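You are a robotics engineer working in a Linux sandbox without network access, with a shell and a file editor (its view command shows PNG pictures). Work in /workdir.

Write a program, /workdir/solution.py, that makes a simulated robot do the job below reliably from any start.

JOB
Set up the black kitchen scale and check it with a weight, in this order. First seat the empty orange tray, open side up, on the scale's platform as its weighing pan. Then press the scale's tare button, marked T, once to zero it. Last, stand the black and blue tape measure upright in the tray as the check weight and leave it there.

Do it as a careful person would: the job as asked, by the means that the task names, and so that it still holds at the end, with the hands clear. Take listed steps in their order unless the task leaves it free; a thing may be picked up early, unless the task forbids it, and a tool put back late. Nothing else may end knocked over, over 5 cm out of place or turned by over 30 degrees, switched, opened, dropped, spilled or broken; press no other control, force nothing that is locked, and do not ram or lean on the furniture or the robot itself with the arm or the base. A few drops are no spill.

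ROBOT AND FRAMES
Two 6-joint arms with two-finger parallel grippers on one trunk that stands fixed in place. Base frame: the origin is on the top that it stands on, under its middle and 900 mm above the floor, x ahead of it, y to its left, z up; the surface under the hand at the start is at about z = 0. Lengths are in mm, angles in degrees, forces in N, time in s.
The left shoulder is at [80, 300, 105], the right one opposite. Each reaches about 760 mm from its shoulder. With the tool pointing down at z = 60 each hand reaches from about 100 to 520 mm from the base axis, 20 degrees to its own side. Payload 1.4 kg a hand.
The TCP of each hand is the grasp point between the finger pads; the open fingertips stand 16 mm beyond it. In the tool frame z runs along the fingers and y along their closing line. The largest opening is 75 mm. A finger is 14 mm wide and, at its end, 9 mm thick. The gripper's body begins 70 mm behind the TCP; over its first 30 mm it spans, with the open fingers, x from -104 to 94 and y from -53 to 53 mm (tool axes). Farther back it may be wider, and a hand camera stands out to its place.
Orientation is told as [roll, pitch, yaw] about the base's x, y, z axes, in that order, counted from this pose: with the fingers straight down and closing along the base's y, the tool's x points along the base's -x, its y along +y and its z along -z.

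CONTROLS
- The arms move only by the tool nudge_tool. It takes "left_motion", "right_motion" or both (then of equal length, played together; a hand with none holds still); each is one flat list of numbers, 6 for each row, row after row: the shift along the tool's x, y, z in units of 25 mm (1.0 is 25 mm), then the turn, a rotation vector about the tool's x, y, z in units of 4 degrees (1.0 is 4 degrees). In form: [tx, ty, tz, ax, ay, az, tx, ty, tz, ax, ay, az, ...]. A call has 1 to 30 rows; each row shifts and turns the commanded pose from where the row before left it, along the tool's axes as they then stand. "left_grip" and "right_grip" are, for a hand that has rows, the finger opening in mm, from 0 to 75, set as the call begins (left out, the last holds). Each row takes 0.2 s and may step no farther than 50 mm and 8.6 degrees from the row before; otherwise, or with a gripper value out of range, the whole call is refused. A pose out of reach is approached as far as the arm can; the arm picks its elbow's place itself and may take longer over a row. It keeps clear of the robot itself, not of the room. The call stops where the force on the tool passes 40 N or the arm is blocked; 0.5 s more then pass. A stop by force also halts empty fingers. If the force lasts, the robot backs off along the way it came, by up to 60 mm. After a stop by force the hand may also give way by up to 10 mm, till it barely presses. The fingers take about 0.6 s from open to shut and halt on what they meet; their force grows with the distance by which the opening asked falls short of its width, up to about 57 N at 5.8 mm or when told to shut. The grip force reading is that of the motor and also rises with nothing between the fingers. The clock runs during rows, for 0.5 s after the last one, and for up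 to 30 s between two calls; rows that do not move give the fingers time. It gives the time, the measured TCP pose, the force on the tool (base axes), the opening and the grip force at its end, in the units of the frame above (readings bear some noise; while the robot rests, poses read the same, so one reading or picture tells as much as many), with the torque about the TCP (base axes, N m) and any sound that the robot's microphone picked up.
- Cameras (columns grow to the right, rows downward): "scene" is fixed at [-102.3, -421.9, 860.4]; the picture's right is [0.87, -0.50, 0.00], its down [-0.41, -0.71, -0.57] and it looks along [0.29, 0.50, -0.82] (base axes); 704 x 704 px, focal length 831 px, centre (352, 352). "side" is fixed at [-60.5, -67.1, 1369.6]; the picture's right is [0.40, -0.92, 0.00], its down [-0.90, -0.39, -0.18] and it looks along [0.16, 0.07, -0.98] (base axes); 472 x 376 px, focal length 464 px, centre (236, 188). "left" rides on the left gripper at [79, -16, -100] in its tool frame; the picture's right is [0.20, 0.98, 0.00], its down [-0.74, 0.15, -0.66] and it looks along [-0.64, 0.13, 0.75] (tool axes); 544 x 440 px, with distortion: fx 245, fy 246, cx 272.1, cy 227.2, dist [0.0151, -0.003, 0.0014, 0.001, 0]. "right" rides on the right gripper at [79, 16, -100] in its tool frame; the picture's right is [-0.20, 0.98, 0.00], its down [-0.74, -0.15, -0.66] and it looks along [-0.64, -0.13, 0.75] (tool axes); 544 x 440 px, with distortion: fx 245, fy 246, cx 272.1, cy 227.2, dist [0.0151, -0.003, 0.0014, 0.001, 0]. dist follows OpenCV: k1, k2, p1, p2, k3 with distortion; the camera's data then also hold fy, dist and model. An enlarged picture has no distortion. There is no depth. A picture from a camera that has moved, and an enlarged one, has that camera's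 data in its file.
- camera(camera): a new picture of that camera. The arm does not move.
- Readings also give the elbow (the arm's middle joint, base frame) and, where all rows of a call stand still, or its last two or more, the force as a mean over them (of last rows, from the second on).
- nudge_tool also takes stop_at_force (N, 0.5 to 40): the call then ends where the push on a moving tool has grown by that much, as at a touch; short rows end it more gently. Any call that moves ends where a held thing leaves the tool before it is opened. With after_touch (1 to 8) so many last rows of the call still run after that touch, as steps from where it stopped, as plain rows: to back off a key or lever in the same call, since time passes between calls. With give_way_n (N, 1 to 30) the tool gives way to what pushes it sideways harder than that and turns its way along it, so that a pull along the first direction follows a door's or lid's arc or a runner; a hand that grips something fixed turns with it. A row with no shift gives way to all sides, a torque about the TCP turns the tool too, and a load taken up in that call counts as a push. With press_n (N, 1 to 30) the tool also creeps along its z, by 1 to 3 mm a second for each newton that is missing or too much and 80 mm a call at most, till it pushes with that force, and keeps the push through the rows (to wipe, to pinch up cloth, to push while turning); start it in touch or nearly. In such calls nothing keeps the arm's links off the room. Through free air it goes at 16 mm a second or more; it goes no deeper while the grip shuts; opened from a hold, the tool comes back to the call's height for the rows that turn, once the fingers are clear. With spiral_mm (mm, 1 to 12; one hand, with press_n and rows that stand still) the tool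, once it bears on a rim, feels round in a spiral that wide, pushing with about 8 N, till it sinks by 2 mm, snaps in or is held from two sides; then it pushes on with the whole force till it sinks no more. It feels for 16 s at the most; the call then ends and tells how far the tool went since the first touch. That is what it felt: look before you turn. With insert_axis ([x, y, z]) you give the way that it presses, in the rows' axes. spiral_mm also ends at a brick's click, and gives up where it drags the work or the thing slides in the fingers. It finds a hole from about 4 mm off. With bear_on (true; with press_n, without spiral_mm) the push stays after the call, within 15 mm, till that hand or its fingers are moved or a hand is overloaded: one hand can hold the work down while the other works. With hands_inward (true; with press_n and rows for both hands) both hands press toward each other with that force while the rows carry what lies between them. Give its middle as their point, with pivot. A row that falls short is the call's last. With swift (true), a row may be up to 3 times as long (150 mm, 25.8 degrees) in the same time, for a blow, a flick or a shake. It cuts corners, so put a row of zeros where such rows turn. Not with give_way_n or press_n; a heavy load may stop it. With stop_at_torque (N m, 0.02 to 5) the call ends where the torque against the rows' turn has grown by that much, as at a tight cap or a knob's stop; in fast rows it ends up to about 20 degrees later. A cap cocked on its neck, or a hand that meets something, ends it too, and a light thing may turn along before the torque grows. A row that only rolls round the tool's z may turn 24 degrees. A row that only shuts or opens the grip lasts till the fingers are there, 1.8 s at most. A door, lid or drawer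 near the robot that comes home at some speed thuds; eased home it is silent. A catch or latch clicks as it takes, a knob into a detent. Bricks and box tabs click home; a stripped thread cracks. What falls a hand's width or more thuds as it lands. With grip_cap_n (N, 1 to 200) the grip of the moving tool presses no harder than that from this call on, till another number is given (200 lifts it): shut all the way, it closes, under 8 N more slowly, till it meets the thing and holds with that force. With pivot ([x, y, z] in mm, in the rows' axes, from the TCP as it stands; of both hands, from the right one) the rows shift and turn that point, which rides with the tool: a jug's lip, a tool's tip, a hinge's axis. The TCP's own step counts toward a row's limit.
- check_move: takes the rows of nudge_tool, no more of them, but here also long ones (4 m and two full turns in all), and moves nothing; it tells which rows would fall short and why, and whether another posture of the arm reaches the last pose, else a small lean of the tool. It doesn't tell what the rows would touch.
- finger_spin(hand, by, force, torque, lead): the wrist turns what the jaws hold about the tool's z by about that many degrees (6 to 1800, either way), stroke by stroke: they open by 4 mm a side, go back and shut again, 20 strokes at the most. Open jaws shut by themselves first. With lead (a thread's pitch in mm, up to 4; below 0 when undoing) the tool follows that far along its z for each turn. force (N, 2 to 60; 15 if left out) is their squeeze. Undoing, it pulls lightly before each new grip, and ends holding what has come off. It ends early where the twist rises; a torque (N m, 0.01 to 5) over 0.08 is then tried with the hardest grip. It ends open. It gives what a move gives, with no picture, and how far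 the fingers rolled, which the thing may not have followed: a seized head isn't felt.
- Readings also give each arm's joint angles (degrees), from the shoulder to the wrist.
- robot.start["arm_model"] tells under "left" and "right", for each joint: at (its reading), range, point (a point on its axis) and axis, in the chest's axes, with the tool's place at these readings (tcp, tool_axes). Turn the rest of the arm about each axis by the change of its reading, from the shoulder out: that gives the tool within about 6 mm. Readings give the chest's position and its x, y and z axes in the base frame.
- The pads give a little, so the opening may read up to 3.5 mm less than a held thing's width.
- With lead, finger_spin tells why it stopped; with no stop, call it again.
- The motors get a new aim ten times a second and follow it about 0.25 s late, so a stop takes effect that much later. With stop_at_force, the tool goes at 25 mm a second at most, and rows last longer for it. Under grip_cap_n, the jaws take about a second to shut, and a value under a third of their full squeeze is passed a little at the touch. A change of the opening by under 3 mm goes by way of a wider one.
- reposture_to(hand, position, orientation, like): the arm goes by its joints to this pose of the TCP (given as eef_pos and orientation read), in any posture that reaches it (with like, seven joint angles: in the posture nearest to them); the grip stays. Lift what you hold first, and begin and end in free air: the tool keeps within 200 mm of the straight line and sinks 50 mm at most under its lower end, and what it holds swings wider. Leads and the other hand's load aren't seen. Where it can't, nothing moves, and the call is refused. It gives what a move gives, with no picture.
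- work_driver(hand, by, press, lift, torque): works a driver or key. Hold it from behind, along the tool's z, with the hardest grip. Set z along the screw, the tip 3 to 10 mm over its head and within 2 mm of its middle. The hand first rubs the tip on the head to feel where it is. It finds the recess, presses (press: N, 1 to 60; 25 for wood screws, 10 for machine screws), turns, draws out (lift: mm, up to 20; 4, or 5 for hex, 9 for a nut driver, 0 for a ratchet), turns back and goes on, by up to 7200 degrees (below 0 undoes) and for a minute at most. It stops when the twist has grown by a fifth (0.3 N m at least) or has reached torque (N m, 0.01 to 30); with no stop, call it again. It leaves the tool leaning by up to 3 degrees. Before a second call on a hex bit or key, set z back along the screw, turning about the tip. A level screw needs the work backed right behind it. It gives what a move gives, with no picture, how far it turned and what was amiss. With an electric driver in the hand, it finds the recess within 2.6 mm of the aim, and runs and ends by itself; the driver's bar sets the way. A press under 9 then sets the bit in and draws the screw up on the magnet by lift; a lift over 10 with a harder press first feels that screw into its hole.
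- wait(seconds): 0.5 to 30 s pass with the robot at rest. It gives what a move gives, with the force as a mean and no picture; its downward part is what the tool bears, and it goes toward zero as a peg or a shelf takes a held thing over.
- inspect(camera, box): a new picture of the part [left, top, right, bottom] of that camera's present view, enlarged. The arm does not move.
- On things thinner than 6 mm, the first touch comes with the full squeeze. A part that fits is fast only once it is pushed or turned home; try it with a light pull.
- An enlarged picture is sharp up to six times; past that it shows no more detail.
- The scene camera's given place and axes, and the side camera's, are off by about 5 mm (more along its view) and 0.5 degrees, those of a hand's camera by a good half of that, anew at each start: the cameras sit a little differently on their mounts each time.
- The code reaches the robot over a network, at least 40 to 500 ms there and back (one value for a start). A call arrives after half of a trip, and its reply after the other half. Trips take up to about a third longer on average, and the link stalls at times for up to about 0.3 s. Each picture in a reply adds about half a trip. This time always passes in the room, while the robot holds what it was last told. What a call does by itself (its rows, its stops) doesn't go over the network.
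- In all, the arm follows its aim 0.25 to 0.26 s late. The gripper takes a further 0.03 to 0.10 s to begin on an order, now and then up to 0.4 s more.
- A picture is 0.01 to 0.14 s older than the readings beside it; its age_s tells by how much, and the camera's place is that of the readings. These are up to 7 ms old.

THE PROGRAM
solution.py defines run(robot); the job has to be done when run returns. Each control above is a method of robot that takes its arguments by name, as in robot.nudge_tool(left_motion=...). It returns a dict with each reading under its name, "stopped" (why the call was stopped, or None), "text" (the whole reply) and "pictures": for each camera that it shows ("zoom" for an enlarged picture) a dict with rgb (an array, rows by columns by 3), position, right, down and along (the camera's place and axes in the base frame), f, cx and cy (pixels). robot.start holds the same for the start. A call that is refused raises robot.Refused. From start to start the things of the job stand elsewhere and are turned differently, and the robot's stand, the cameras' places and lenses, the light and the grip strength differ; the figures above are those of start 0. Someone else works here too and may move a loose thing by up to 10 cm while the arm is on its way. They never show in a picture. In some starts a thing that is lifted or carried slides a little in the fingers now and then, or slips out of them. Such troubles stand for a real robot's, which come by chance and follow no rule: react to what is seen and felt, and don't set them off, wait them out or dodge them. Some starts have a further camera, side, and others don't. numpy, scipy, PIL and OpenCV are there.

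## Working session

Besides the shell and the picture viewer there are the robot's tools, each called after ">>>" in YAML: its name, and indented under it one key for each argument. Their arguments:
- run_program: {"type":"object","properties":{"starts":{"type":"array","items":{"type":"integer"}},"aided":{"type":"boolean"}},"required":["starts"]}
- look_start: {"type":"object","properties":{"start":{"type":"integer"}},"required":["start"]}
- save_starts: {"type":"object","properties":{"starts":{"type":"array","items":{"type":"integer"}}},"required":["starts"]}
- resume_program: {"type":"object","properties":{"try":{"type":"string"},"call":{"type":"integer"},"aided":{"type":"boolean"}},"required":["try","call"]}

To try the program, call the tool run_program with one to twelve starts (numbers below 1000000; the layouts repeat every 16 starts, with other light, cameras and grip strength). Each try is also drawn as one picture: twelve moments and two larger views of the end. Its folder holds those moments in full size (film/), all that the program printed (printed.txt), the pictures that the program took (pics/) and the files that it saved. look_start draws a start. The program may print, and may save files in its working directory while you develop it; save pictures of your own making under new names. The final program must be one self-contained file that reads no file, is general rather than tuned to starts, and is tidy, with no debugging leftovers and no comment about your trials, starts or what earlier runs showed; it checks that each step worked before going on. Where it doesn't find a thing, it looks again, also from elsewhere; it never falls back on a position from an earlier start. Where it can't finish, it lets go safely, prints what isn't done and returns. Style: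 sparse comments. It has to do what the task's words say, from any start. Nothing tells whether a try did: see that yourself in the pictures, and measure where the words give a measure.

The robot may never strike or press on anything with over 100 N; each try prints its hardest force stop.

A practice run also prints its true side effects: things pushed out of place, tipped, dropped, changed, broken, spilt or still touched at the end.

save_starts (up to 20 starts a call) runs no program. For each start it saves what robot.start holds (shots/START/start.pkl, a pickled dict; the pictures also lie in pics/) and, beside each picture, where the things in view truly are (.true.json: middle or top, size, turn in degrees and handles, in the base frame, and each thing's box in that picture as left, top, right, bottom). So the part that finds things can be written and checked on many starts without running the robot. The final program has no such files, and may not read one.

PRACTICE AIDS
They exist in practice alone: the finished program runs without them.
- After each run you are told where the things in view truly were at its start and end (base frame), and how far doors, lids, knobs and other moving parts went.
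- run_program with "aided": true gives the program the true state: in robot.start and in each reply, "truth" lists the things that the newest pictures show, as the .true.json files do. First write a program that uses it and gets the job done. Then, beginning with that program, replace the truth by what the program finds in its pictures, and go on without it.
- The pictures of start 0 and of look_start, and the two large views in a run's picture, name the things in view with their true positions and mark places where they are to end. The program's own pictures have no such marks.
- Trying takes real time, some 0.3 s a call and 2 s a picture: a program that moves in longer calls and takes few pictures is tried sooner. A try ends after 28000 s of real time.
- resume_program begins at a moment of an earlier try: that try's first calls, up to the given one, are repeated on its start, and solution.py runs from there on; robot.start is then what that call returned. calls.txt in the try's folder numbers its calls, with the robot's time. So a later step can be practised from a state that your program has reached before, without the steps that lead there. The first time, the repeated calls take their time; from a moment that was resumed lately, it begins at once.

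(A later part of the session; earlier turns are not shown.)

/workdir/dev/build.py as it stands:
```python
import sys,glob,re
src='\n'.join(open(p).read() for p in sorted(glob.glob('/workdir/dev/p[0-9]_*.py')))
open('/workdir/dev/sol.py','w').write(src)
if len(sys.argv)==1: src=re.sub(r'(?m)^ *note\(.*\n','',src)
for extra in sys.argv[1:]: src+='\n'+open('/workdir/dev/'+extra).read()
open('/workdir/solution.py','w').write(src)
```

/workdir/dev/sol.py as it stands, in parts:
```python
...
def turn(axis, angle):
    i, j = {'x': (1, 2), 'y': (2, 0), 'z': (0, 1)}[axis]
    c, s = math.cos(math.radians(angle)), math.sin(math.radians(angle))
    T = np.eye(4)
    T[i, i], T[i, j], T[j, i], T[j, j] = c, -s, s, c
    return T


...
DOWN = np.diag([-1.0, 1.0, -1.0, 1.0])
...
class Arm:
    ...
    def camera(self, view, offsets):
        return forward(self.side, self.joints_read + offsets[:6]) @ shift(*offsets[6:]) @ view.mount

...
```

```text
truly, parts that move: kitchen scale tare button slides from 0 (shut) to 2 (open) mm: -0 at the start, -0 to -0 on the way, -0 at the end; dryer heat dial turns from 0 (shut) to 180 (open) degrees: 0 at the start, 0 to 0 on the way, 0 at the end; dryer start button slides from 0 (shut) to 2 (open) mm: -0 at the start, -0 to -0 on the way, -0 at the end; glass cleaner bottle trigger turns from 0 (shut) to 20 (open) degrees: -0 at the start, -0 to -0 on the way, -0 at the end; clip lever turns from 0 (shut) to 35 (open) degrees: -0 at the start, -0 to -0 on the way, -0 at the end; clip lever turns from 0 (shut) to 35 (open) degrees: -0 at the start, -0 to -0 on the way, -0 at the end; clip lever turns from 0 (shut) to 35 (open) degrees: -0 at the start, -0 to -0 on the way, -0 at the end; dryer lid turns from 0 (shut) to 100 (open) degrees: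 -0 at the start, -0 to -0 on the way, -0 at the end
Done.

start 457: the program ran to its end; ended at 226 s after 98 calls; force stops 0; side effects: none; picture: runs/038_start457/film.png
truly, at the start (base frame, mm): printed tray middle [240.0, 59.0, 15.0], turned 0.0 degrees; kitchen scale pan top [498.0, 20.0, 18.0], turned -90.0 degrees; kitchen scale tare button middle [394.0, -35.0, 19.0], slid to -0.0 (shut 0.0, open 2.0); tape measure middle [113.0, 44.0, 33.0], turned 2.0 degrees; dryer heat dial middle [432.0, 250.0, 57.0], turned to 0.0 degrees (shut 0.0, open 180.0); dryer start button middle [435.0, 380.0, 53.0], slid to -0.0 (shut 0.0, open 2.0); printed block middle [450.0, -300.0, 18.0], turned -90.0 degrees; failed print middle [370.0, 253.0, 9.0], turned -90.0 degrees; printed knob middle [350.0, -225.0, 13.0], turned 132.0 degrees; glass cleaner bottle middle [480.0, -420.0, 112.0], turned 110.0 degrees; printed cup middle [450.0, -200.0, 38.0], turned -90.0 degrees; cleaning cloth middle [298.0, -372.0, 1.0]; spool dryer middle [559.0, 310.0, 46.0], turned -90.0 degrees; glass cleaner bottle trigger middle [490.0, -449.0, 180.0], turned to -0.0 degrees (shut 0.0, open 20.0); printed cube middle [270.0, -235.0, 10.0], turned 95.0 degrees; pair of laser goggles middle [299.0, 364.0, 25.0], turned -86.0 degrees
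truly, at the end (base frame, mm): printed tray middle [500.0, 21.0, 33.0], turned -90.0 degrees; kitchen scale pan top [498.0, 20.0, 18.0], turned -90.0 degrees; kitchen scale tare button middle [394.0, -35.0, 19.0], slid to -0.0 (shut 0.0, open 2.0); tape measure middle [505.0, 21.0, 55.0], turned -15.0 degrees; plywood coaster middle [225.0, 480.0, 3.0], turned -87.0 degrees; pair of laser goggles middle [299.0, 364.0, 25.0], turned -86.0 degrees; engraver power switch middle [237.0, 655.0, 52.0], turned to -12.0 degrees (shut -12.0, open 12.0); engraver mains cord middle [322.0, 561.0, 21.0]; cleaning cloth middle [298.0, -372.0, 1.0]; clip lever middle [387.0, 449.0, 10.0], turned to -0.0 degrees (shut 0.0, open 35.0); engraver start button middle [238.0, 720.0, 53.0], slid to -0.0 (shut 0.0, open 2.0); binder clip middle [384.0, 447.0, 5.0], turned -60.0 degrees; clip lever middle [201.0, 237.0, 10.0], turned to -0.0 degrees (shut 0.0, open 35.0); printed cube middle [210.0, -235.0, 10.0], turned 58.0 degrees; dryer start button middle [435.0, 380.0, 53.0], slid to -0.0 (shut 0.0, open 2.0); glue stick cap middle [230.0, 180.0, 79.0], turned -90.0 degrees
truly, parts that move: kitchen scale tare button slides from 0 (shut) to 2 (open) mm: -0 at the start, -0 to -0 on the way, -0 at the end; dryer heat dial turns from 0 (shut) to 180 (open) degrees: 0 at the start, 0 to 0 on the way, 0 at the end; dryer start button slides from 0 (shut) to 2 (open) mm: -0 at the start, -0 to -0 on the way, -0 at the end; glass cleaner bottle trigger turns from 0 (shut) to 20 (open) degrees: -0 at the start, -0 to -0 on the way, -0 at the end; engraver power switch turns from -12 (shut) to 12 (open) degrees: -12 at the start, -12 to -12 on the way, -12 at the end; clip lever turns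 from 0 (shut) to 35 (open) degrees: -0 at the start, -0 to -0 on the way, -0 at the end; engraver start button slides from 0 (shut) to 2 (open) mm: -0 at the start, -0 to -0 on the way, -0 at the end; clip lever turns from 0 (shut) to 35 (open) degrees: -0 at the start, -0 to -0 on the way, -0 at the end
Done.

start 458: the program ran to its end; ended at 481 s after 179 calls; force stops 0; side effects: none; picture: runs/038_start458/film.png
truly, at the start (base frame, mm): printed tray middle [240.0, 109.0, 15.0], turned 0.0 degrees; kitchen scale pan top [498.0, 70.0, 18.0], turned -90.0 degrees; kitchen scale tare button middle [394.0, 15.0, 19.0], slid to -0.0 (shut 0.0, open 2.0); tape measure middle [82.0, -119.0, 33.0], turned 27.0 degrees; dryer heat dial middle [432.0, 300.0, 57.0], turned to 0.0 degrees (shut 0.0, open 180.0); failed print middle [370.0, 303.0, 9.0], turned -90.0 degrees; printed knob middle [350.0, -175.0, 13.0], turned 132.0 degrees; printed block middle [450.0, -250.0, 18.0], turned -90.0 degrees; printed cup middle [450.0, -150.0, 38.0], turned -90.0 degrees; scorched coaster middle [350.0, 215.0, 3.0], turned -82.0 degrees; dryer start button middle [435.0, 430.0, 53.0], slid to -0.0 (shut 0.0, open 2.0); printed cube middle [270.0, -185.0, 10.0], turned 95.0 degrees; glass cleaner bottle middle [480.0, -370.0, 112.0], turned 110.0 degrees; sponge middle [510.0, 198.0, 16.0]; spool dryer middle [559.0, 360.0, 46.0], turned -90.0 degrees; glue stick cap middle [230.0, 230.0, 79.0], turned -90.0 degrees
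truly, at the end (base frame, mm): printed tray middle [494.0, 70.0, 33.0], turned -90.0 degrees; kitchen scale pan top [498.0, 70.0, 18.0], turned -90.0 degrees; kitchen scale tare button middle [394.0, 15.0, 19.0], slid to -0.0 (shut 0.0, open 2.0); tape measure middle [485.0, 68.0, 55.0], turned 91.0 degrees; pair of laser goggles middle [299.0, 414.0, 25.0], turned -86.0 degrees; plywood coaster middle [225.0, 530.0, 3.0], turned -87.0 degrees; clip lever middle [201.0, 287.0, 10.0], turned to -0.0 degrees (shut 0.0, open 35.0); glue stick cap middle [230.0, 230.0, 79.0], turned -90.0 degrees; cleaning cloth middle [298.0, -322.0, 1.0]; binder clip middle [201.0, 284.0, 5.0], turned 10.0 degrees; engraver mains cord middle [322.0, 611.0, 21.0]; clip lever middle [387.0, 499.0, 10.0], turned to -0.0 degrees (shut 0.0, open 35.0); binder clip middle [384.0, 497.0, 5.0], turned -60.0 degrees; glue stick middle [230.0, 230.0, 39.0], turned -90.0 degrees; dryer start button middle [435.0, 430.0, 53.0], slid to -0.0 (shut 0.0, open 2.0); engraver power switch middle [237.0, 705.0, 52.0], turned to -12.0 degrees (shut -12.0, open 12.0)
truly, parts that move: kitchen scale tare button slides from 0 (shut) to 2 (open) mm: -0 at the start, -0 to -0 on the way, -0 at the end; dryer heat dial turns from 0 (shut) to 180 (open) degrees: 0 at the start, 0 to 0 on the way, 0 at the end; dryer start button slides from 0 (shut) to 2 (open) mm: -0 at the start, -0 to -0 on the way, -0 at the end; glass cleaner bottle trigger turns from 0 (shut) to 20 (open) degrees: -0 at the start, -0 to -0 on the way, -0 at the end; clip lever turns from 0 (shut) to 35 (open) degrees: -0 at the start, -0 to -0 on the way, -0 at the end; clip lever turns from 0 (shut) to 35 (open) degrees: -0 at the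 start, -0 to -0 on the way, -0 at the end; engraver power switch turns from -12 (shut) to 12 (open) degrees: -12 at the start, -12 to -12 on the way, -12 at the end; clip lever turns from 0 (shut) to 35 (open) degrees: -0 at the start, -0 to -0 on the way, -0 at the end
Setback: the tape measure slipped out of the fingers.
Setback: the left arm was stopped: stopped in row 8 (left hand): the force on the tool changed by as much as was asked; the commanded pose now lies on the row's line, as far along as the tool got.
Setback: the right arm was stopped: stopped in row 8 (right hand): the force on the tool changed by as much as was asked; the commanded pose now lies on the row's line, as far along as the tool got.
Done.

start 459: the program ran to its end; ended at 229 s after 101 calls; force stops 0; side effects: none; picture: runs/038_start459/film.png
truly, at the start (base frame, mm): printed tray middle [240.0, 159.0, 15.0], turned 0.0 degrees; kitchen scale pan top [498.0, 120.0, 18.0], turned -90.0 degrees; kitchen scale tare button middle [394.0, 65.0, 19.0], slid to -0.0 (shut 0.0, open 2.0); tape measure middle [83.0, -7.0, 33.0], turned -84.0 degrees; dryer heat dial middle [432.0, 350.0, 57.0], turned to 0.0 degrees (shut 0.0, open 180.0); failed print middle [370.0, 353.0, 9.0], turned -90.0 degrees; scorched coaster middle [350.0, 265.0, 3.0], turned -82.0 degrees; cleaning cloth middle [298.0, -272.0, 1.0]; sponge middle [510.0, 248.0, 16.0]; glue stick cap middle [230.0, 280.0, 79.0], turned -90.0 degrees; glass cleaner bottle middle [480.0, -320.0, 112.0], turned 110.0 degrees; glue stick middle [230.0, 280.0, 39.0], turned -90.0 degrees; dryer start button middle [435.0, 480.0, 53.0], slid to -0.0 (shut 0.0, open 2.0); glass cleaner bottle trigger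 middle [490.0, -349.0, 180.0], turned to -0.0 degrees (shut 0.0, open 20.0); spool dryer middle [559.0, 410.0, 46.0], turned -90.0 degrees; printed cube middle [270.0, -135.0, 10.0], turned 95.0 degrees
truly, at the end (base frame, mm): printed tray middle [505.0, 119.0, 33.0], turned -91.0 degrees; kitchen scale pan top [498.0, 120.0, 18.0], turned -90.0 degrees; kitchen scale tare button middle [394.0, 65.0, 19.0], slid to -0.0 (shut 0.0, open 2.0); tape measure middle [510.0, 115.0, 55.0], turned -1.0 degrees; pair of laser goggles middle [299.0, 464.0, 25.0], turned -86.0 degrees; glue stick cap middle [230.0, 280.0, 79.0], turned -90.0 degrees; clip lever middle [201.0, 337.0, 10.0], turned to -0.0 degrees (shut 0.0, open 35.0); binder clip middle [201.0, 334.0, 5.0], turned 10.0 degrees; plywood coaster middle [225.0, 580.0, 3.0], turned -87.0 degrees; glue stick middle [230.0, 280.0, 39.0], turned -90.0 degrees; failed print middle [370.0, 353.0, 9.0], turned -90.0 degrees; clip lever middle [387.0, 549.0, 10.0], turned to -0.0 degrees (shut 0.0, open 35.0); binder clip middle [384.0, 547.0, 5.0], turned -60.0 degrees; dryer heat dial middle [432.0, 350.0, 57.0], turned to 0.0 degrees (shut 0.0, open 180.0); engraver mains cord middle [322.0, 661.0, 21.0]; scorched coaster middle [350.0, 265.0, 3.0], turned -82.0 degrees
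truly, parts that move: kitchen scale tare button slides from 0 (shut) to 2 (open) mm: -0 at the start, -0 to -0 on the way, -0 at the end; dryer heat dial turns from 0 (shut) to 180 (open) degrees: 0 at the start, 0 to 0 on the way, 0 at the end; dryer start button slides from 0 (shut) to 2 (open) mm: -0 at the start, -0 to -0 on the way, -0 at the end; glass cleaner bottle trigger turns from 0 (shut) to 20 (open) degrees: -0 at the start, -0 to -0 on the way, -0 at the end; clip lever turns from 0 (shut) to 35 (open) degrees: -0 at the start, -0 to -0 on the way, -0 at the end; clip lever turns from 0 (shut) to 35 (open) degrees: -0 at the start, -0 to -0 on the way, -0 at the end; clip lever turns from 0 (shut) to 35 (open) degrees: -0 at the start, -0 to -0 on the way, -0 at the end; dryer lid turns from 0 (shut) to 100 (open) degrees: -0 at the start, -0 to -0 on the way, -0 at the end
Done.

start 460: the program ran to its end; ended at 159 s after 75 calls; force stops 0; side effects: none; picture: runs/038_start460/film.png
truly, at the start (base frame, mm): printed tray middle [240.0, 159.0, 15.0], turned 0.0 degrees; kitchen scale pan top [498.0, 120.0, 18.0], turned -90.0 degrees; kitchen scale tare button middle [394.0, 65.0, 19.0], slid to -0.0 (shut 0.0, open 2.0); tape measure middle [25.0, 124.0, 33.0], turned -41.0 degrees; dryer heat dial middle [432.0, 350.0, 57.0], turned to 0.0 degrees (shut 0.0, open 180.0); failed print middle [370.0, 353.0, 9.0], turned -90.0 degrees; scorched coaster middle [350.0, 265.0, 3.0], turned -82.0 degrees; cleaning cloth middle [298.0, -272.0, 1.0]; sponge middle [510.0, 248.0, 16.0]; glue stick cap middle [230.0, 280.0, 79.0], turned -90.0 degrees; glass cleaner bottle middle [480.0, -320.0, 112.0], turned 110.0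 degrees; glue stick middle [230.0, 280.0, 39.0], turned -90.0 degrees; dryer start button middle [435.0, 480.0, 53.0], slid to -0.0 (shut 0.0, open 2.0); spool dryer middle [559.0, 410.0, 46.0], turned -90.0 degrees; printed cube middle [270.0, -135.0, 10.0], turned 95.0 degrees; printed block middle [450.0, -200.0, 18.0], turned -90.0 degrees
truly, at the end (base frame, mm): printed tray middle [506.0, 118.0, 33.0], turned -91.0 degrees; kitchen scale pan top [498.0, 120.0, 18.0], turned -90.0 degrees; kitchen scale tare button middle [394.0, 65.0, 19.0], slid to -0.0 (shut 0.0, open 2.0); tape measure middle [505.0, 118.0, 55.0], turned 15.0 degrees; pair of laser goggles middle [299.0, 464.0, 25.0], turned -86.0 degrees; glue stick cap middle [230.0, 280.0, 79.0], turned -90.0 degrees; clip lever middle [201.0, 337.0, 10.0], turned to -0.0 degrees (shut 0.0, open 35.0); binder clip middle [201.0, 334.0, 5.0], turned 10.0 degrees; plywood coaster middle [225.0, 580.0, 3.0], turned -87.0 degrees; glue stick middle [230.0, 280.0, 39.0], turned -90.0 degrees; failed print middle [370.0, 353.0, 9.0], turned -90.0 degrees; dryer start button middle [435.0, 480.0, 53.0], slid to -0.0 (shut 0.0, open 2.0); clip lever middle [387.0, 549.0, 10.0], turned to -0.0 degrees (shut 0.0, open 35.0); binder clip middle [384.0, 547.0, 5.0], turned -60.0 degrees; dryer heat dial middle [432.0, 350.0, 57.0], turned to 0.0 degrees (shut 0.0, open 180.0); engraver mains cord middle [322.0, 661.0, 21.0]
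truly, parts that move: kitchen scale tare button slides from 0 (shut) to 2 (open) mm: -0 at the start, -0 to -0 on the way, -0 at the end; dryer heat dial turns from 0 (shut) to 180 (open) degrees: 0 at the start, 0 to 0 on the way, 0 at the end; dryer start button slides from 0 (shut) to 2 (open) mm: -0 at the start, -0 to -0 on the way, -0 at the end; clip lever turns from 0 (shut) to 35 (open) degrees: -0 at the start, -0 to -0 on the way, -0 at the end; clip lever turns from 0 (shut) to 35 (open) degrees: -0 at the start, -0 to -0 on the way, -0 at the end; clip lever turns from 0 (shut) to 35 (open) degrees: -0 at the start, -0 to -0 on the way, -0 at the end; dryer lid turns from 0 (shut) to 100 (open) degrees: -0 at the start, -0 to -0 on the way, -0 at the end; glass cleaner bottle trigger turns from 0 (shut) to 20 (open) degrees: -0 at the start, -0 to -0 on the way, -0 at the end
Done.

start 461: the program ran to its end; ended at 196 s after 74 calls; force stops 0; side effects: none; picture: runs/038_start461/film.png
truly, at the start (base frame, mm): printed tray middle [240.0, 109.0, 15.0], turned 0.0 degrees; kitchen scale pan top [498.0, 70.0, 18.0], turned -90.0 degrees; kitchen scale tare button middle [394.0, 15.0, 19.0], slid to -0.0 (shut 0.0, open 2.0); tape measure middle [81.0, -111.0, 33.0], turned 0.0 degrees; dryer heat dial middle [432.0, 300.0, 57.0], turned to 0.0 degrees (shut 0.0, open 180.0); failed print middle [370.0, 303.0, 9.0], turned -90.0 degrees; printed knob middle [350.0, -175.0, 13.0], turned 132.0 degrees; printed block middle [450.0, -250.0, 18.0], turned -90.0 degrees; printed cup middle [450.0, -150.0, 38.0], turned -90.0 degrees; scorched coaster middle [350.0, 215.0, 3.0], turned -82.0 degrees; dryer start button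 middle [435.0, 430.0, 53.0], slid to -0.0 (shut 0.0, open 2.0); glass cleaner bottle middle [480.0, -370.0, 112.0], turned 110.0 degrees; printed cube middle [270.0, -185.0, 10.0], turned 95.0 degrees; sponge middle [510.0, 198.0, 16.0]; cleaning cloth middle [298.0, -322.0, 1.0]; glue stick cap middle [230.0, 230.0, 79.0], turned -90.0 degrees
truly, at the end (base frame, mm): printed tray middle [500.0, 72.0, 33.0], turned -90.0 degrees; kitchen scale pan top [498.0, 70.0, 18.0], turned -90.0 degrees; kitchen scale tare button middle [394.0, 15.0, 19.0], slid to -0.0 (shut 0.0, open 2.0); tape measure middle [503.0, 75.0, 55.0], turned -16.0 degrees; pair of laser goggles middle [299.0, 414.0, 25.0], turned -86.0 degrees; plywood coaster middle [225.0, 530.0, 3.0], turned -87.0 degrees; clip lever middle [201.0, 287.0, 10.0], turned to -0.0 degrees (shut 0.0, open 35.0); cleaning cloth middle [298.0, -322.0, 1.0]; engraver mains cord middle [322.0, 611.0, 21.0]; binder clip middle [201.0, 284.0, 5.0], turned 10.0 degrees; glue stick cap middle [230.0, 230.0, 79.0], turned -90.0 degrees; engraver power switch middle [237.0, 705.0, 52.0], turned to -12.0 degrees (shut -12.0, open 12.0); clip lever middle [387.0, 499.0, 10.0], turned to -0.0 degrees (shut 0.0, open 35.0); binder clip middle [384.0, 497.0, 5.0], turned -60.0 degrees; glue stick middle [230.0, 230.0, 39.0], turned -90.0 degrees; dryer start button middle [435.0, 430.0, 53.0], slid to -0.0 (shut 0.0, open 2.0)
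truly, parts that move: kitchen scale tare button slides from 0 (shut) to 2 (open) mm: -0 at the start, -0 to -0 on the way, -0 at the end; dryer heat dial turns from 0 (shut) to 180 (open) degrees: 0 at the start, 0 to 0 on the way, 0 at the end; dryer start button slides from 0 (shut) to 2 (open) mm: -0 at the start, -0 to -0 on the way, -0 at the end; glass cleaner bottle trigger turns from 0 (shut) to 20 (open) degrees: -0 at the start, -0 to -0 on the way, -0 at the end; clip lever turns from 0 (shut) to 35 (open) degrees: -0 at the start, -0 to -0 on the way, -0 at the end; engraver power switch turns from -12 (shut) to 12 (open) degrees: -12 at the start, -12 to -12 on the way, -12 at the end; clip lever turns from 0 (shut) to 35 (open) degrees: -0 at the start, -0 to -0 on the way, -0 at the end; clip lever turns from 0 (shut) to 35 (open) degrees: -0 at the start, -0 to -0 on the way, -0 at the end
Done.
```

```bash
cd /workdir; ls runs/038_start451 runs/038_start451/pics | head -100; cut -c1-260 runs/038_start451/calls.txt | sed -n 48,150p
```

```text
runs/038_start451:
calls.txt
film
film.png
pics
printed.txt
solution.py

runs/038_start451/pics:
000_left.json
000_left.png
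000_right.json
000_right.png
000_scene.json
000_scene.png
000_side.json
000_side.png
004_scene.json
004_scene.png
005_zoom.json
005_zoom.png
006_zoom.json
006_zoom.png
007_zoom.json
007_zoom.png
008_zoom.json
008_zoom.png
009_zoom.json
009_zoom.png
011_zoom.json
011_zoom.png
012_zoom.json
012_zoom.png
013_zoom.json
013_zoom.png
014_zoom.json
014_zoom.png
015_zoom.json
015_zoom.png
017_zoom.json
017_zoom.png
019_side.json
019_side.png
020_zoom.json
020_zoom.png
021_zoom.json
021_zoom.png
022_zoom.json
022_zoom.png
027_left.json
027_left.png
029_left.json
029_left.png
032_left.json
032_left.png
037_left.json
037_left.png
042_left.json
042_left.png
055_left.json
055_left.png
058_left.json
058_left.png
060_left.json
060_left.png
067_left.json
067_left.png
068_zoom.json
068_zoom.png
072_left.json
072_left.png
074_left.json
074_left.png
086_left.json
086_left.png
089_left.json
089_left.png
092_left.json
092_left.png
103_left.json
103_left.png
107_left.json
107_left.png
109_left.json
109_left.png
126_left.json
126_left.png
129_left.json
129_left.png
132_left.json
132_left.png
135_left.json
135_left.png
144_left.json
144_left.png
147_left.json
147_left.png
149_left.json
149_left.png
152_left.json
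48 93.8 s nudge_tool
49 97.5 s nudge_tool
50 99.2 s nudge_tool
51 101.5 s nudge_tool
52 101.7 s camera
53 103.0 s inspect
54 115.6 s nudge_tool
55 118.6 s nudge_tool
56 118.7 s camera
57 121.4 s nudge_tool
58 121.6 s camera
59 123.5 s nudge_tool
60 126.2 s nudge_tool
61 128.1 s nudge_tool
62 130.0 s nudge_tool
63 134.2 s nudge_tool
64 136.2 s nudge_tool
65 137.9 s nudge_tool
66 141.8 s nudge_tool
67 141.9 s camera
68 151.9 s nudge_tool
69 152.1 s camera
70 154.3 s nudge_tool
71 155.2 s nudge_tool
72 155.4 s camera
73 157.7 s nudge_tool
74 160.4 s nudge_tool
75 162.3 s nudge_tool
76 164.2 s nudge_tool
77 169.4 s nudge_tool
78 171.2 s nudge_tool
79 173.0 s nudge_tool
80 177.4 s nudge_tool
81 177.6 s camera
82 209.7 s nudge_tool
83 211.9 s nudge_tool
84 212.0 s camera
85 214.9 s nudge_tool
86 215.1 s camera
87 218.5 s nudge_tool
88 220.2 s nudge_tool
89 222.2 s nudge_tool
90 226.2 s nudge_tool
91 228.1 s nudge_tool
92 230.0 s nudge_tool
93 231.8 s nudge_tool
94 233.3 s nudge_tool
95 234.9 s nudge_tool
96 236.4 s nudge_tool
97 237.9 s nudge_tool
98 239.6 s nudge_tool
99 241.3 s nudge_tool
100 245.9 s nudge_tool
101 246.1 s camera
102 272.1 s nudge_tool
103 272.3 s camera
104 275.2 s nudge_tool
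105 276.1 s nudge_tool
106 276.3 s camera
107 278.6 s nudge_tool
108 280.7 s nudge_tool
109 280.9 s camera
110 283.2 s nudge_tool
111 285.4 s nudge_tool
112 287.2 s nudge_tool
113 289.6 s nudge_tool
114 291.5 s nudge_tool
115 293.2 s nudge_tool
116 298.3 s nudge_tool
117 298.5 s camera
118 320.5 s nudge_tool
119 320.7 s camera
120 322.9 s nudge_tool
121 323.1 s camera
122 325.3 s nudge_tool
123 327.4 s nudge_tool
124 327.6 s camera
125 329.9 s nudge_tool
126 330.8 s nudge_tool
127 333.1 s nudge_tool
128 334.7 s nudge_tool
129 336.9 s nudge_tool
130 338.8 s nudge_tool
131 340.5 s nudge_tool
132 345.3 s nudge_tool
133 345.5 s camera
134 370.0 s nudge_tool
135 370.2 s camera
136 373.0 s nudge_tool
137 373.2 s camera
138 375.5 s nudge_tool
139 377.6 s nudge_tool
140 377.7 s camera
141 380.0 s nudge_tool
142 380.9 s nudge_tool
143 383.1 s nudge_tool
144 384.8 s nudge_tool
145 387.5 s nudge_tool
146 389.0 s nudge_tool
147 390.8 s nudge_tool
148 392.4 s nudge_tool
149 396.1 s nudge_tool
```

View /workdir/runs/038_start451/film.png

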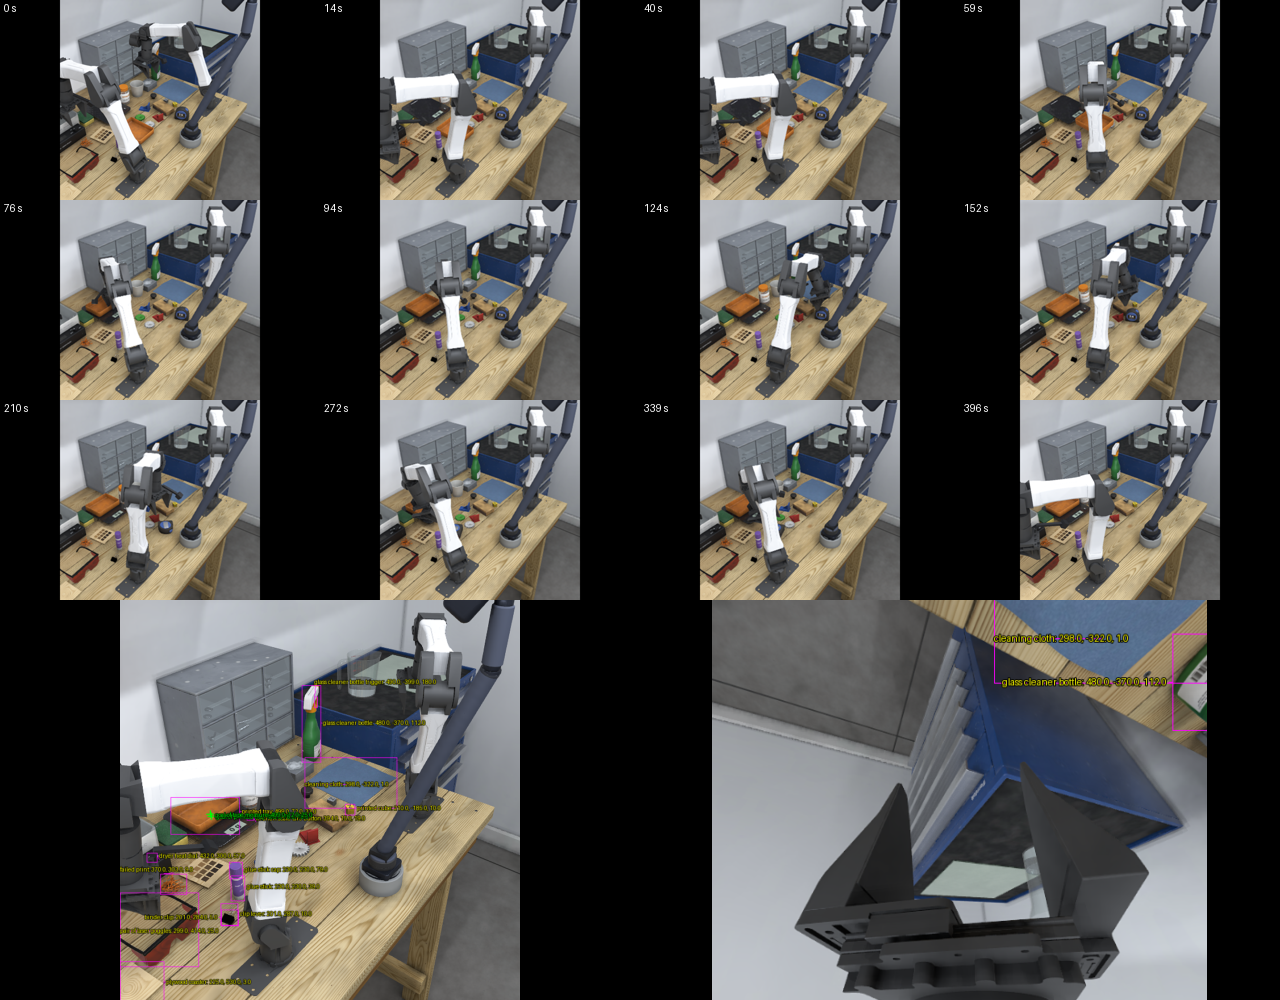

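```bash
cd /workdir/runs/038_start451/pics; python3 - <<'E'
import glob,cv2,numpy as np
fs=[f for f in sorted(glob.glob('*_left.png')) if int(f[:3])>=72]
print(fs)
ims=[]
for f in fs:
    im=cv2.imread(f); im=cv2.resize(im,(340,275),interpolation=cv2.INTER_AREA); cv2.putText(im,f[:3],(5,20),0,0.7,(0,0,255),2); ims.append(im)
while len(ims)%5: ims.append(np.zeros_like(ims[0]))
cv2.imwrite('/workdir/tmp/a.png',np.vstack([np.hstack(ims[i:i+5]) for i in range(0,len(ims),5)]))
E
```

```text
['072_left.png', '074_left.png', '086_left.png', '089_left.png', '092_left.png', '103_left.png', '107_left.png', '109_left.png', '126_left.png', '129_left.png', '132_left.png', '135_left.png', '144_left.png', '147_left.png', '149_left.png', '152_left.png', '162_left.png', '165_left.png', '167_left.png', '170_left.png']
```

View /workdir/tmp/a.png

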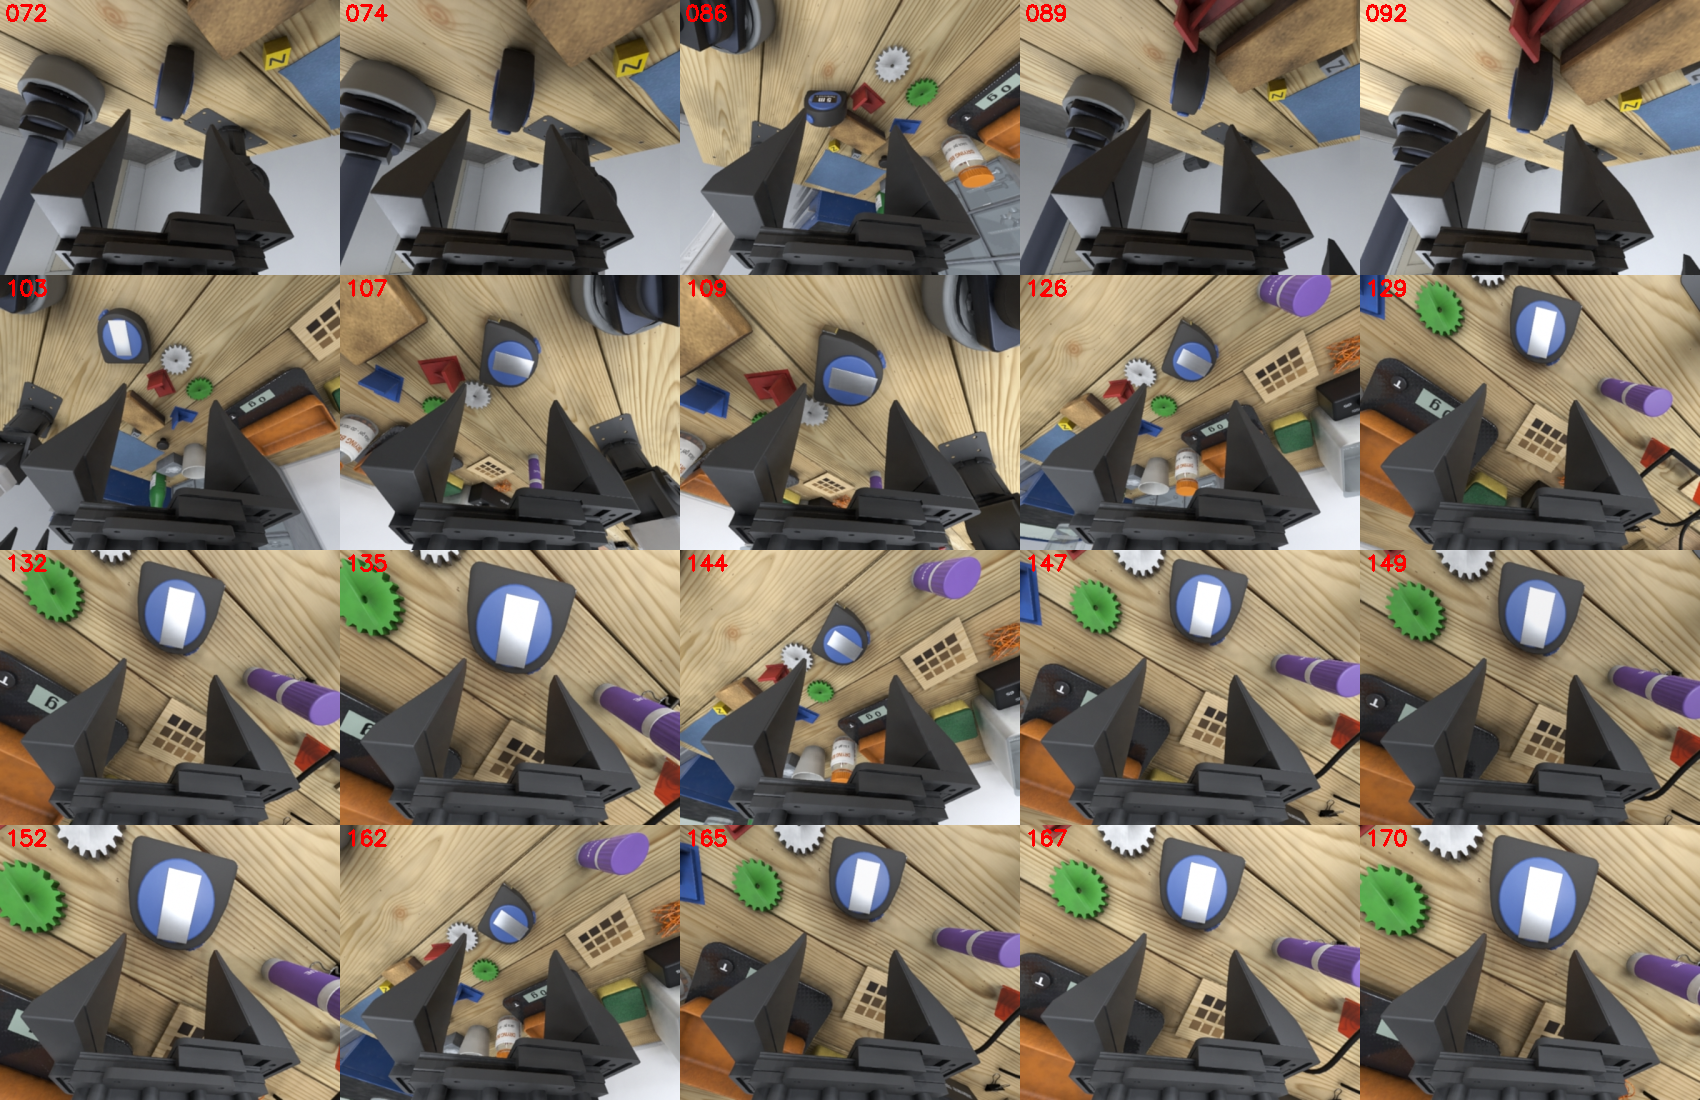

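```bash
cd /workdir/dev; python3 build.py hook.py; sed -n '/^def plans/,/^def choose(/p' p5_plan.py; grep -n "TAPE = \|TAPE_" -A12 p2_vision.py | head -60
```

```text
def plans(cell, model, pose, options, angles):
    """Plans from the best down; the seats of a hold are rated only once it could be the best."""
    rooms, queue = {arm: Room(arm, cell.poses, model) for arm in cell.arms}, []
    for arm, hold in itertools.product(cell.arms, holds(model, pose)):
        pick = room_to_pick(arm, rooms[arm], pose, hold)
        failed = sum(40 / (1 + (math.hypot(*apart(T, pose @ hold.pose)) / 20) ** 2) for by, T in cell.failed_grips if by is arm)
        if pick > 0:
            queue.append(Plan(merit(pick, ROOMY) - hold.cost - failed, pick, arm, hold, None))
    while queue:
        queue.sort(key=lambda plan: plan.score)
        plan = queue.pop()
        if plan.seat:
            yield plan
        else:
            queue += [plan._replace(score=plan.score - merit(plan.room, ROOMY) + merit(plan.room, put) - seat.cost, seat=seat)
                      for put, seat in placings(plan.arm, rooms[plan.arm], model, plan.hold, options, angles)]


def laid_out(cell):
    """Ways to lay a tape measure that has fallen over on the tray's old place, such that it can be stood up from there."""
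    def prospect(pose):
        return next((plan.score for plan in plans(cell, TAPE, pose, seats(TAPE), TIPS)), -math.inf)
    pose = cell.poses[TAPE]
    if lean(pose) < 45 or TRAY not in cell.vacated:
        return []
    spot = shift(*place(cell.vacated[TRAY]))
    if math.dist(carry(pose, TAPE.middle), place(spot)) < 35 and prospect(pose) > -50:
        return []
    options = [spot @ turn('z', yaw) @ nearest_stance(TAPE, pose) for yaw in range(0, 360, 30)]
    return [Seat(None, pose, -30 - score) for pose, score in zip(options, map(prospect, options)) if score > -40]


def choose(cell, model, options):
24:TAPE_PROFILE = [(32, 0), (35, 3), (35, 27), (33, 39), (30, 47.5), (25, 55), (18.5, 60), (11, 63.2), (3, 64.6)]
25:TAPE = Model('tape measure',
26:             [Part(np.array([(s * x, y, z) for x, z in TAPE_PROFILE for s in (-1, 1) for y in (-15.5, 15.5)]), 'dark', None, 1.0),
27-              Part(carry(shift(20.5, 0, 59) @ turn('y', 42), slab(18, 16, 6, (0, 4.5))), 'blue', (0.67, 0, 0.74), 0.4),
28-              Part(wheel(-1, 31, 27, (-15.5, -18.5)), 'blue', (0, -1, 0), 0.3),
29-              Part(wheel(-1, 31, 27, (15.5, 18.5)), 'blue', (0, 1, 0), 0.3),
30-              Part(block((-21, 19), (-18.5,), (18, 43)), None, (0, -1, 0), 0.0),
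31-              Part(block((-12, 10), (18.5, 20), (7, 54)), None, (0, 1, 0), 0.0)],
32-             Solid(71, 37, 3, 66, 0), [UPRIGHT, shift(0, 32, 17) @ turn('x', 90), shift(0, -32, 17) @ turn('x', -90)],
33-             np.array([0, 0, 32.0]), 50.0, 360, 1.5)
34-
35-# Tall things on the bench that the hands have to pass.
36-GLUE_STICK = Model('glue stick', [Part(slab(25, 25, 12.5, (10, 92)), 'purple', None, 1.0)],
37-                   post(14, 93), [UPRIGHT], np.array([0, 0, 50.0]), 30.0, 1, 2.0)
38-JAR = Model('jar', [Part(slab(56, 56, 28, (86, 102)), 'orange', None, 1.0)],
```

>>> run_program:
  starts: [451]
  aided: true

```text
start 451: the program ran to its end; ended at 192 s after 83 calls; force stops 0; side effects: none; picture: runs/039_start451/film.png
truly, at the start (base frame, mm): printed tray middle [240.0, 109.0, 15.0], turned 0.0 degrees; kitchen scale pan top [498.0, 70.0, 18.0], turned -90.0 degrees; kitchen scale tare button middle [394.0, 15.0, 19.0], slid to -0.0 (shut 0.0, open 2.0); tape measure middle [121.0, -117.0, 33.0], turned -158.0 degrees; dryer heat dial middle [432.0, 300.0, 57.0], turned to 0.0 degrees (shut 0.0, open 180.0); failed print middle [370.0, 303.0, 9.0], turned -90.0 degrees; printed knob middle [350.0, -175.0, 13.0], turned 132.0 degrees; printed block middle [450.0, -250.0, 18.0], turned -90.0 degrees; printed cup middle [450.0, -150.0, 38.0], turned -90.0 degrees; dryer start button middle [435.0, 430.0, 53.0], slid to -0.0 (shut 0.0, open 2.0); scorched coaster middle [350.0, 215.0, 3.0], turned -82.0 degrees; printed cube middle [270.0, -185.0, 10.0], turned 95.0 degrees; glass cleaner bottle middle [480.0, -370.0, 112.0], turned 110.0 degrees; lid middle [460.0, -50.0, 94.0], turned -90.0 degrees; glue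 stick cap middle [230.0, 230.0, 79.0], turned -90.0 degrees; sponge middle [510.0, 198.0, 16.0]
truly, at the end (base frame, mm): printed tray middle [501.0, 70.0, 33.0], turned -91.0 degrees; kitchen scale pan top [498.0, 70.0, 18.0], turned -90.0 degrees; kitchen scale tare button middle [394.0, 15.0, 19.0], slid to -0.0 (shut 0.0, open 2.0); tape measure middle [506.0, 74.0, 55.0], turned -15.0 degrees; pair of laser goggles middle [299.0, 414.0, 25.0], turned -86.0 degrees; plywood coaster middle [225.0, 530.0, 3.0], turned -87.0 degrees; clip lever middle [201.0, 287.0, 10.0], turned to -0.0 degrees (shut 0.0, open 35.0); binder clip middle [201.0, 284.0, 5.0], turned 10.0 degrees; glue stick cap middle [230.0, 230.0, 79.0], turned -90.0 degrees; cleaning cloth middle [298.0, -322.0, 1.0]; glue stick middle [230.0, 230.0, 39.0], turned -90.0 degrees; glass cleaner bottle trigger middle [490.0, -399.0, 180.0], turned to -0.0 degrees (shut 0.0, open 20.0); failed print middle [370.0, 303.0, 9.0], turned -90.0 degrees; glass cleaner bottle middle [480.0, -370.0, 112.0], turned 110.0 degrees; dryer heat dial middle [432.0, 300.0, 57.0], turned to 0.0 degrees (shut 0.0, open 180.0); printed cube middle [210.0, -185.0, 10.0], turned 58.0 degrees
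truly, parts that move: kitchen scale tare button slides from 0 (shut) to 2 (open) mm: -0 at the start, -0 to -0 on the way, -0 at the end; dryer heat dial turns from 0 (shut) to 180 (open) degrees: 0 at the start, 0 to 0 on the way, 0 at the end; dryer start button slides from 0 (shut) to 2 (open) mm: -0 at the start, -0 to -0 on the way, -0 at the end; glass cleaner bottle trigger turns from 0 (shut) to 20 (open) degrees: -0 at the start, -0 to -0 on the way, -0 at the end; clip lever turns from 0 (shut) to 35 (open) degrees: -0 at the start, -0 to -0 on the way, -0 at the end; clip lever turns from 0 (shut) to 35 (open) degrees: -0 at the start, -0 to -0 on the way, -0 at the end; clip lever turns from 0 (shut) to 35 (open) degrees: -0 at the start, -0 to -0 on the way, -0 at the end; dryer lid turns from 0 (shut) to 100 (open) degrees: -0 at the start, -0 to -0 on the way, -0 at the end
Done.
```

```bash
cd /workdir/dev; cat > probe_lift.py <<'E'
def run(robot):
    s = robot.start
    side = 'left'
    def show(tag, r):
        print(tag, r['time_s'], r[side + '_eef_pos'], r[side + '_orientation'], 'gap', r[side + '_finger_gap'], 'F', r[side + '_gripper_force'], r[side + '_contact_force'])
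    show('start', s)
    r = robot.camera(camera=side)
    r = robot.inspect(camera=side, box=[150, 80, 450, 330])
    roll, pitch, yaw = s[side + '_orientation']
    R = turn('z', yaw) @ turn('y', pitch) @ turn('x', roll) @ DOWN
    for k in range(6):
        r = robot.nudge_tool(left_motion=[float(v) for v in np.r_[R[2, :3] * 6 / 25, 0, 0, 0]])
        show('up', r)
        if k in (2, 5):
            robot.camera(camera=side)
E
python3 build.py probe_lift.py
```

```text
(no output)
```

>>> resume_program:
  try: "038_start451"
  call: 128

```text
start 451: the program ran to its end; ended at 339 s after 10 calls; force stops 0; side effects: none; picture: runs/040_start451/film.png
truly, at the start (base frame, mm): printed tray middle [240.0, 109.0, 15.0], turned 0.0 degrees; kitchen scale pan top [498.0, 70.0, 18.0], turned -90.0 degrees; kitchen scale tare button middle [394.0, 15.0, 19.0], slid to -0.0 (shut 0.0, open 2.0); tape measure middle [121.0, -117.0, 33.0], turned -158.0 degrees; dryer heat dial middle [432.0, 300.0, 57.0], turned to 0.0 degrees (shut 0.0, open 180.0); failed print middle [370.0, 303.0, 9.0], turned -90.0 degrees; printed knob middle [350.0, -175.0, 13.0], turned 132.0 degrees; printed block middle [450.0, -250.0, 18.0], turned -90.0 degrees; printed cup middle [450.0, -150.0, 38.0], turned -90.0 degrees; dryer start button middle [435.0, 430.0, 53.0], slid to -0.0 (shut 0.0, open 2.0); scorched coaster middle [350.0, 215.0, 3.0], turned -82.0 degrees; printed cube middle [270.0, -185.0, 10.0], turned 95.0 degrees; glass cleaner bottle middle [480.0, -370.0, 112.0], turned 110.0 degrees; lid middle [460.0, -50.0, 94.0], turned -90.0 degrees; glue stick cap middle [230.0, 230.0, 79.0], turned -90.0 degrees; sponge middle [510.0, 198.0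, 16.0]
truly, at the end (base frame, mm): printed tray middle [498.0, 72.0, 33.0], turned -90.0 degrees; kitchen scale pan top [498.0, 70.0, 18.0], turned -90.0 degrees; kitchen scale tare button middle [394.0, 15.0, 19.0], slid to -0.0 (shut 0.0, open 2.0); tape measure middle [136.0, -80.0, 33.0], turned -152.0 degrees; printed gear middle [220.0, 25.0, 4.0], turned -90.0 degrees; glue stick cap middle [230.0, 230.0, 79.0], turned -90.0 degrees; glue stick middle [230.0, 230.0, 39.0], turned -90.0 degrees; printed gear middle [295.0, 10.0, 4.0], turned -53.0 degrees; scorched coaster middle [350.0, 217.0, 3.0], turned -83.0 degrees; printed bracket middle [220.0, -45.0, 20.0], turned -16.0 degrees; clip lever middle [201.0, 287.0, 10.0], turned to -0.0 degrees (shut 0.0, open 35.0); binder clip middle [201.0, 284.0, 5.0], turned 10.0 degrees; printed bracket middle [325.0, -65.0, 20.0], turned 21.0 degrees; failed print middle [370.0, 303.0, 9.0], turned -90.0 degrees; sanding block middle [240.0, -120.0, 15.0], turned -10.0 degrees; kitchen scale middle [480.0, 70.0, 9.0], turned -90.0 degrees
truly, parts that move: kitchen scale tare button slides from 0 (shut) to 2 (open) mm: -0 at the start, -0 to -0 on the way, -0 at the end; dryer heat dial turns from 0 (shut) to 180 (open) degrees: 0 at the start, 0 to 0 on the way, 0 at the end; dryer start button slides from 0 (shut) to 2 (open) mm: -0 at the start, -0 to -0 on the way, -0 at the end; glass cleaner bottle trigger turns from 0 (shut) to 20 (open) degrees: -0 at the start, -0 to -0 on the way, -0 at the end; clip lever turns from 0 (shut) to 35 (open) degrees: -0 at the start, -0 to -0 on the way, -0 at the end; clip lever turns from 0 (shut) to 35 (open) degrees: -0 at the start, -0 to -0 on the way, -0 at the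 end; clip lever turns from 0 (shut) to 35 (open) degrees: -0 at the start, -0 to -0 on the way, -0 at the end; dryer lid turns from 0 (shut) to 100 (open) degrees: -0 at the start, -0 to -0 on the way, -0 at the end
start 332.3 [235.5, 113.9, 30.9] [-1.2, 24.3, 19.8] gap 0.0 F 38.7 [-1.5, 1.3, -0.6]
up 333.7 [235.1, 113.6, 34.9] [-1.1, 24.4, 19.7] gap 0.0 F 38.6 [0.8, 1.2, -2.2]
up 334.6 [235.4, 113.9, 41.6] [-1.1, 24.4, 19.8] gap 0.0 F 38.8 [0.8, -0.6, -2.3]
up 335.5 [235.9, 114.1, 47.3] [-1.1, 24.4, 19.8] gap 0.0 F 39.0 [0.4, 0.2, -2.7]
up 336.7 [235.4, 114.1, 53.0] [-1.2, 24.4, 19.7] gap 0.0 F 38.8 [1.1, -0.2, -1.5]
up 337.6 [236.0, 114.1, 59.6] [-1.2, 24.3, 19.9] gap 0.0 F 38.8 [2.1, -1.3, -1.3]
up 338.5 [234.9, 113.9, 64.5] [-1.2, 24.2, 19.9] gap 0.0 F 38.6 [0.9, 0.1, -2.3]
```

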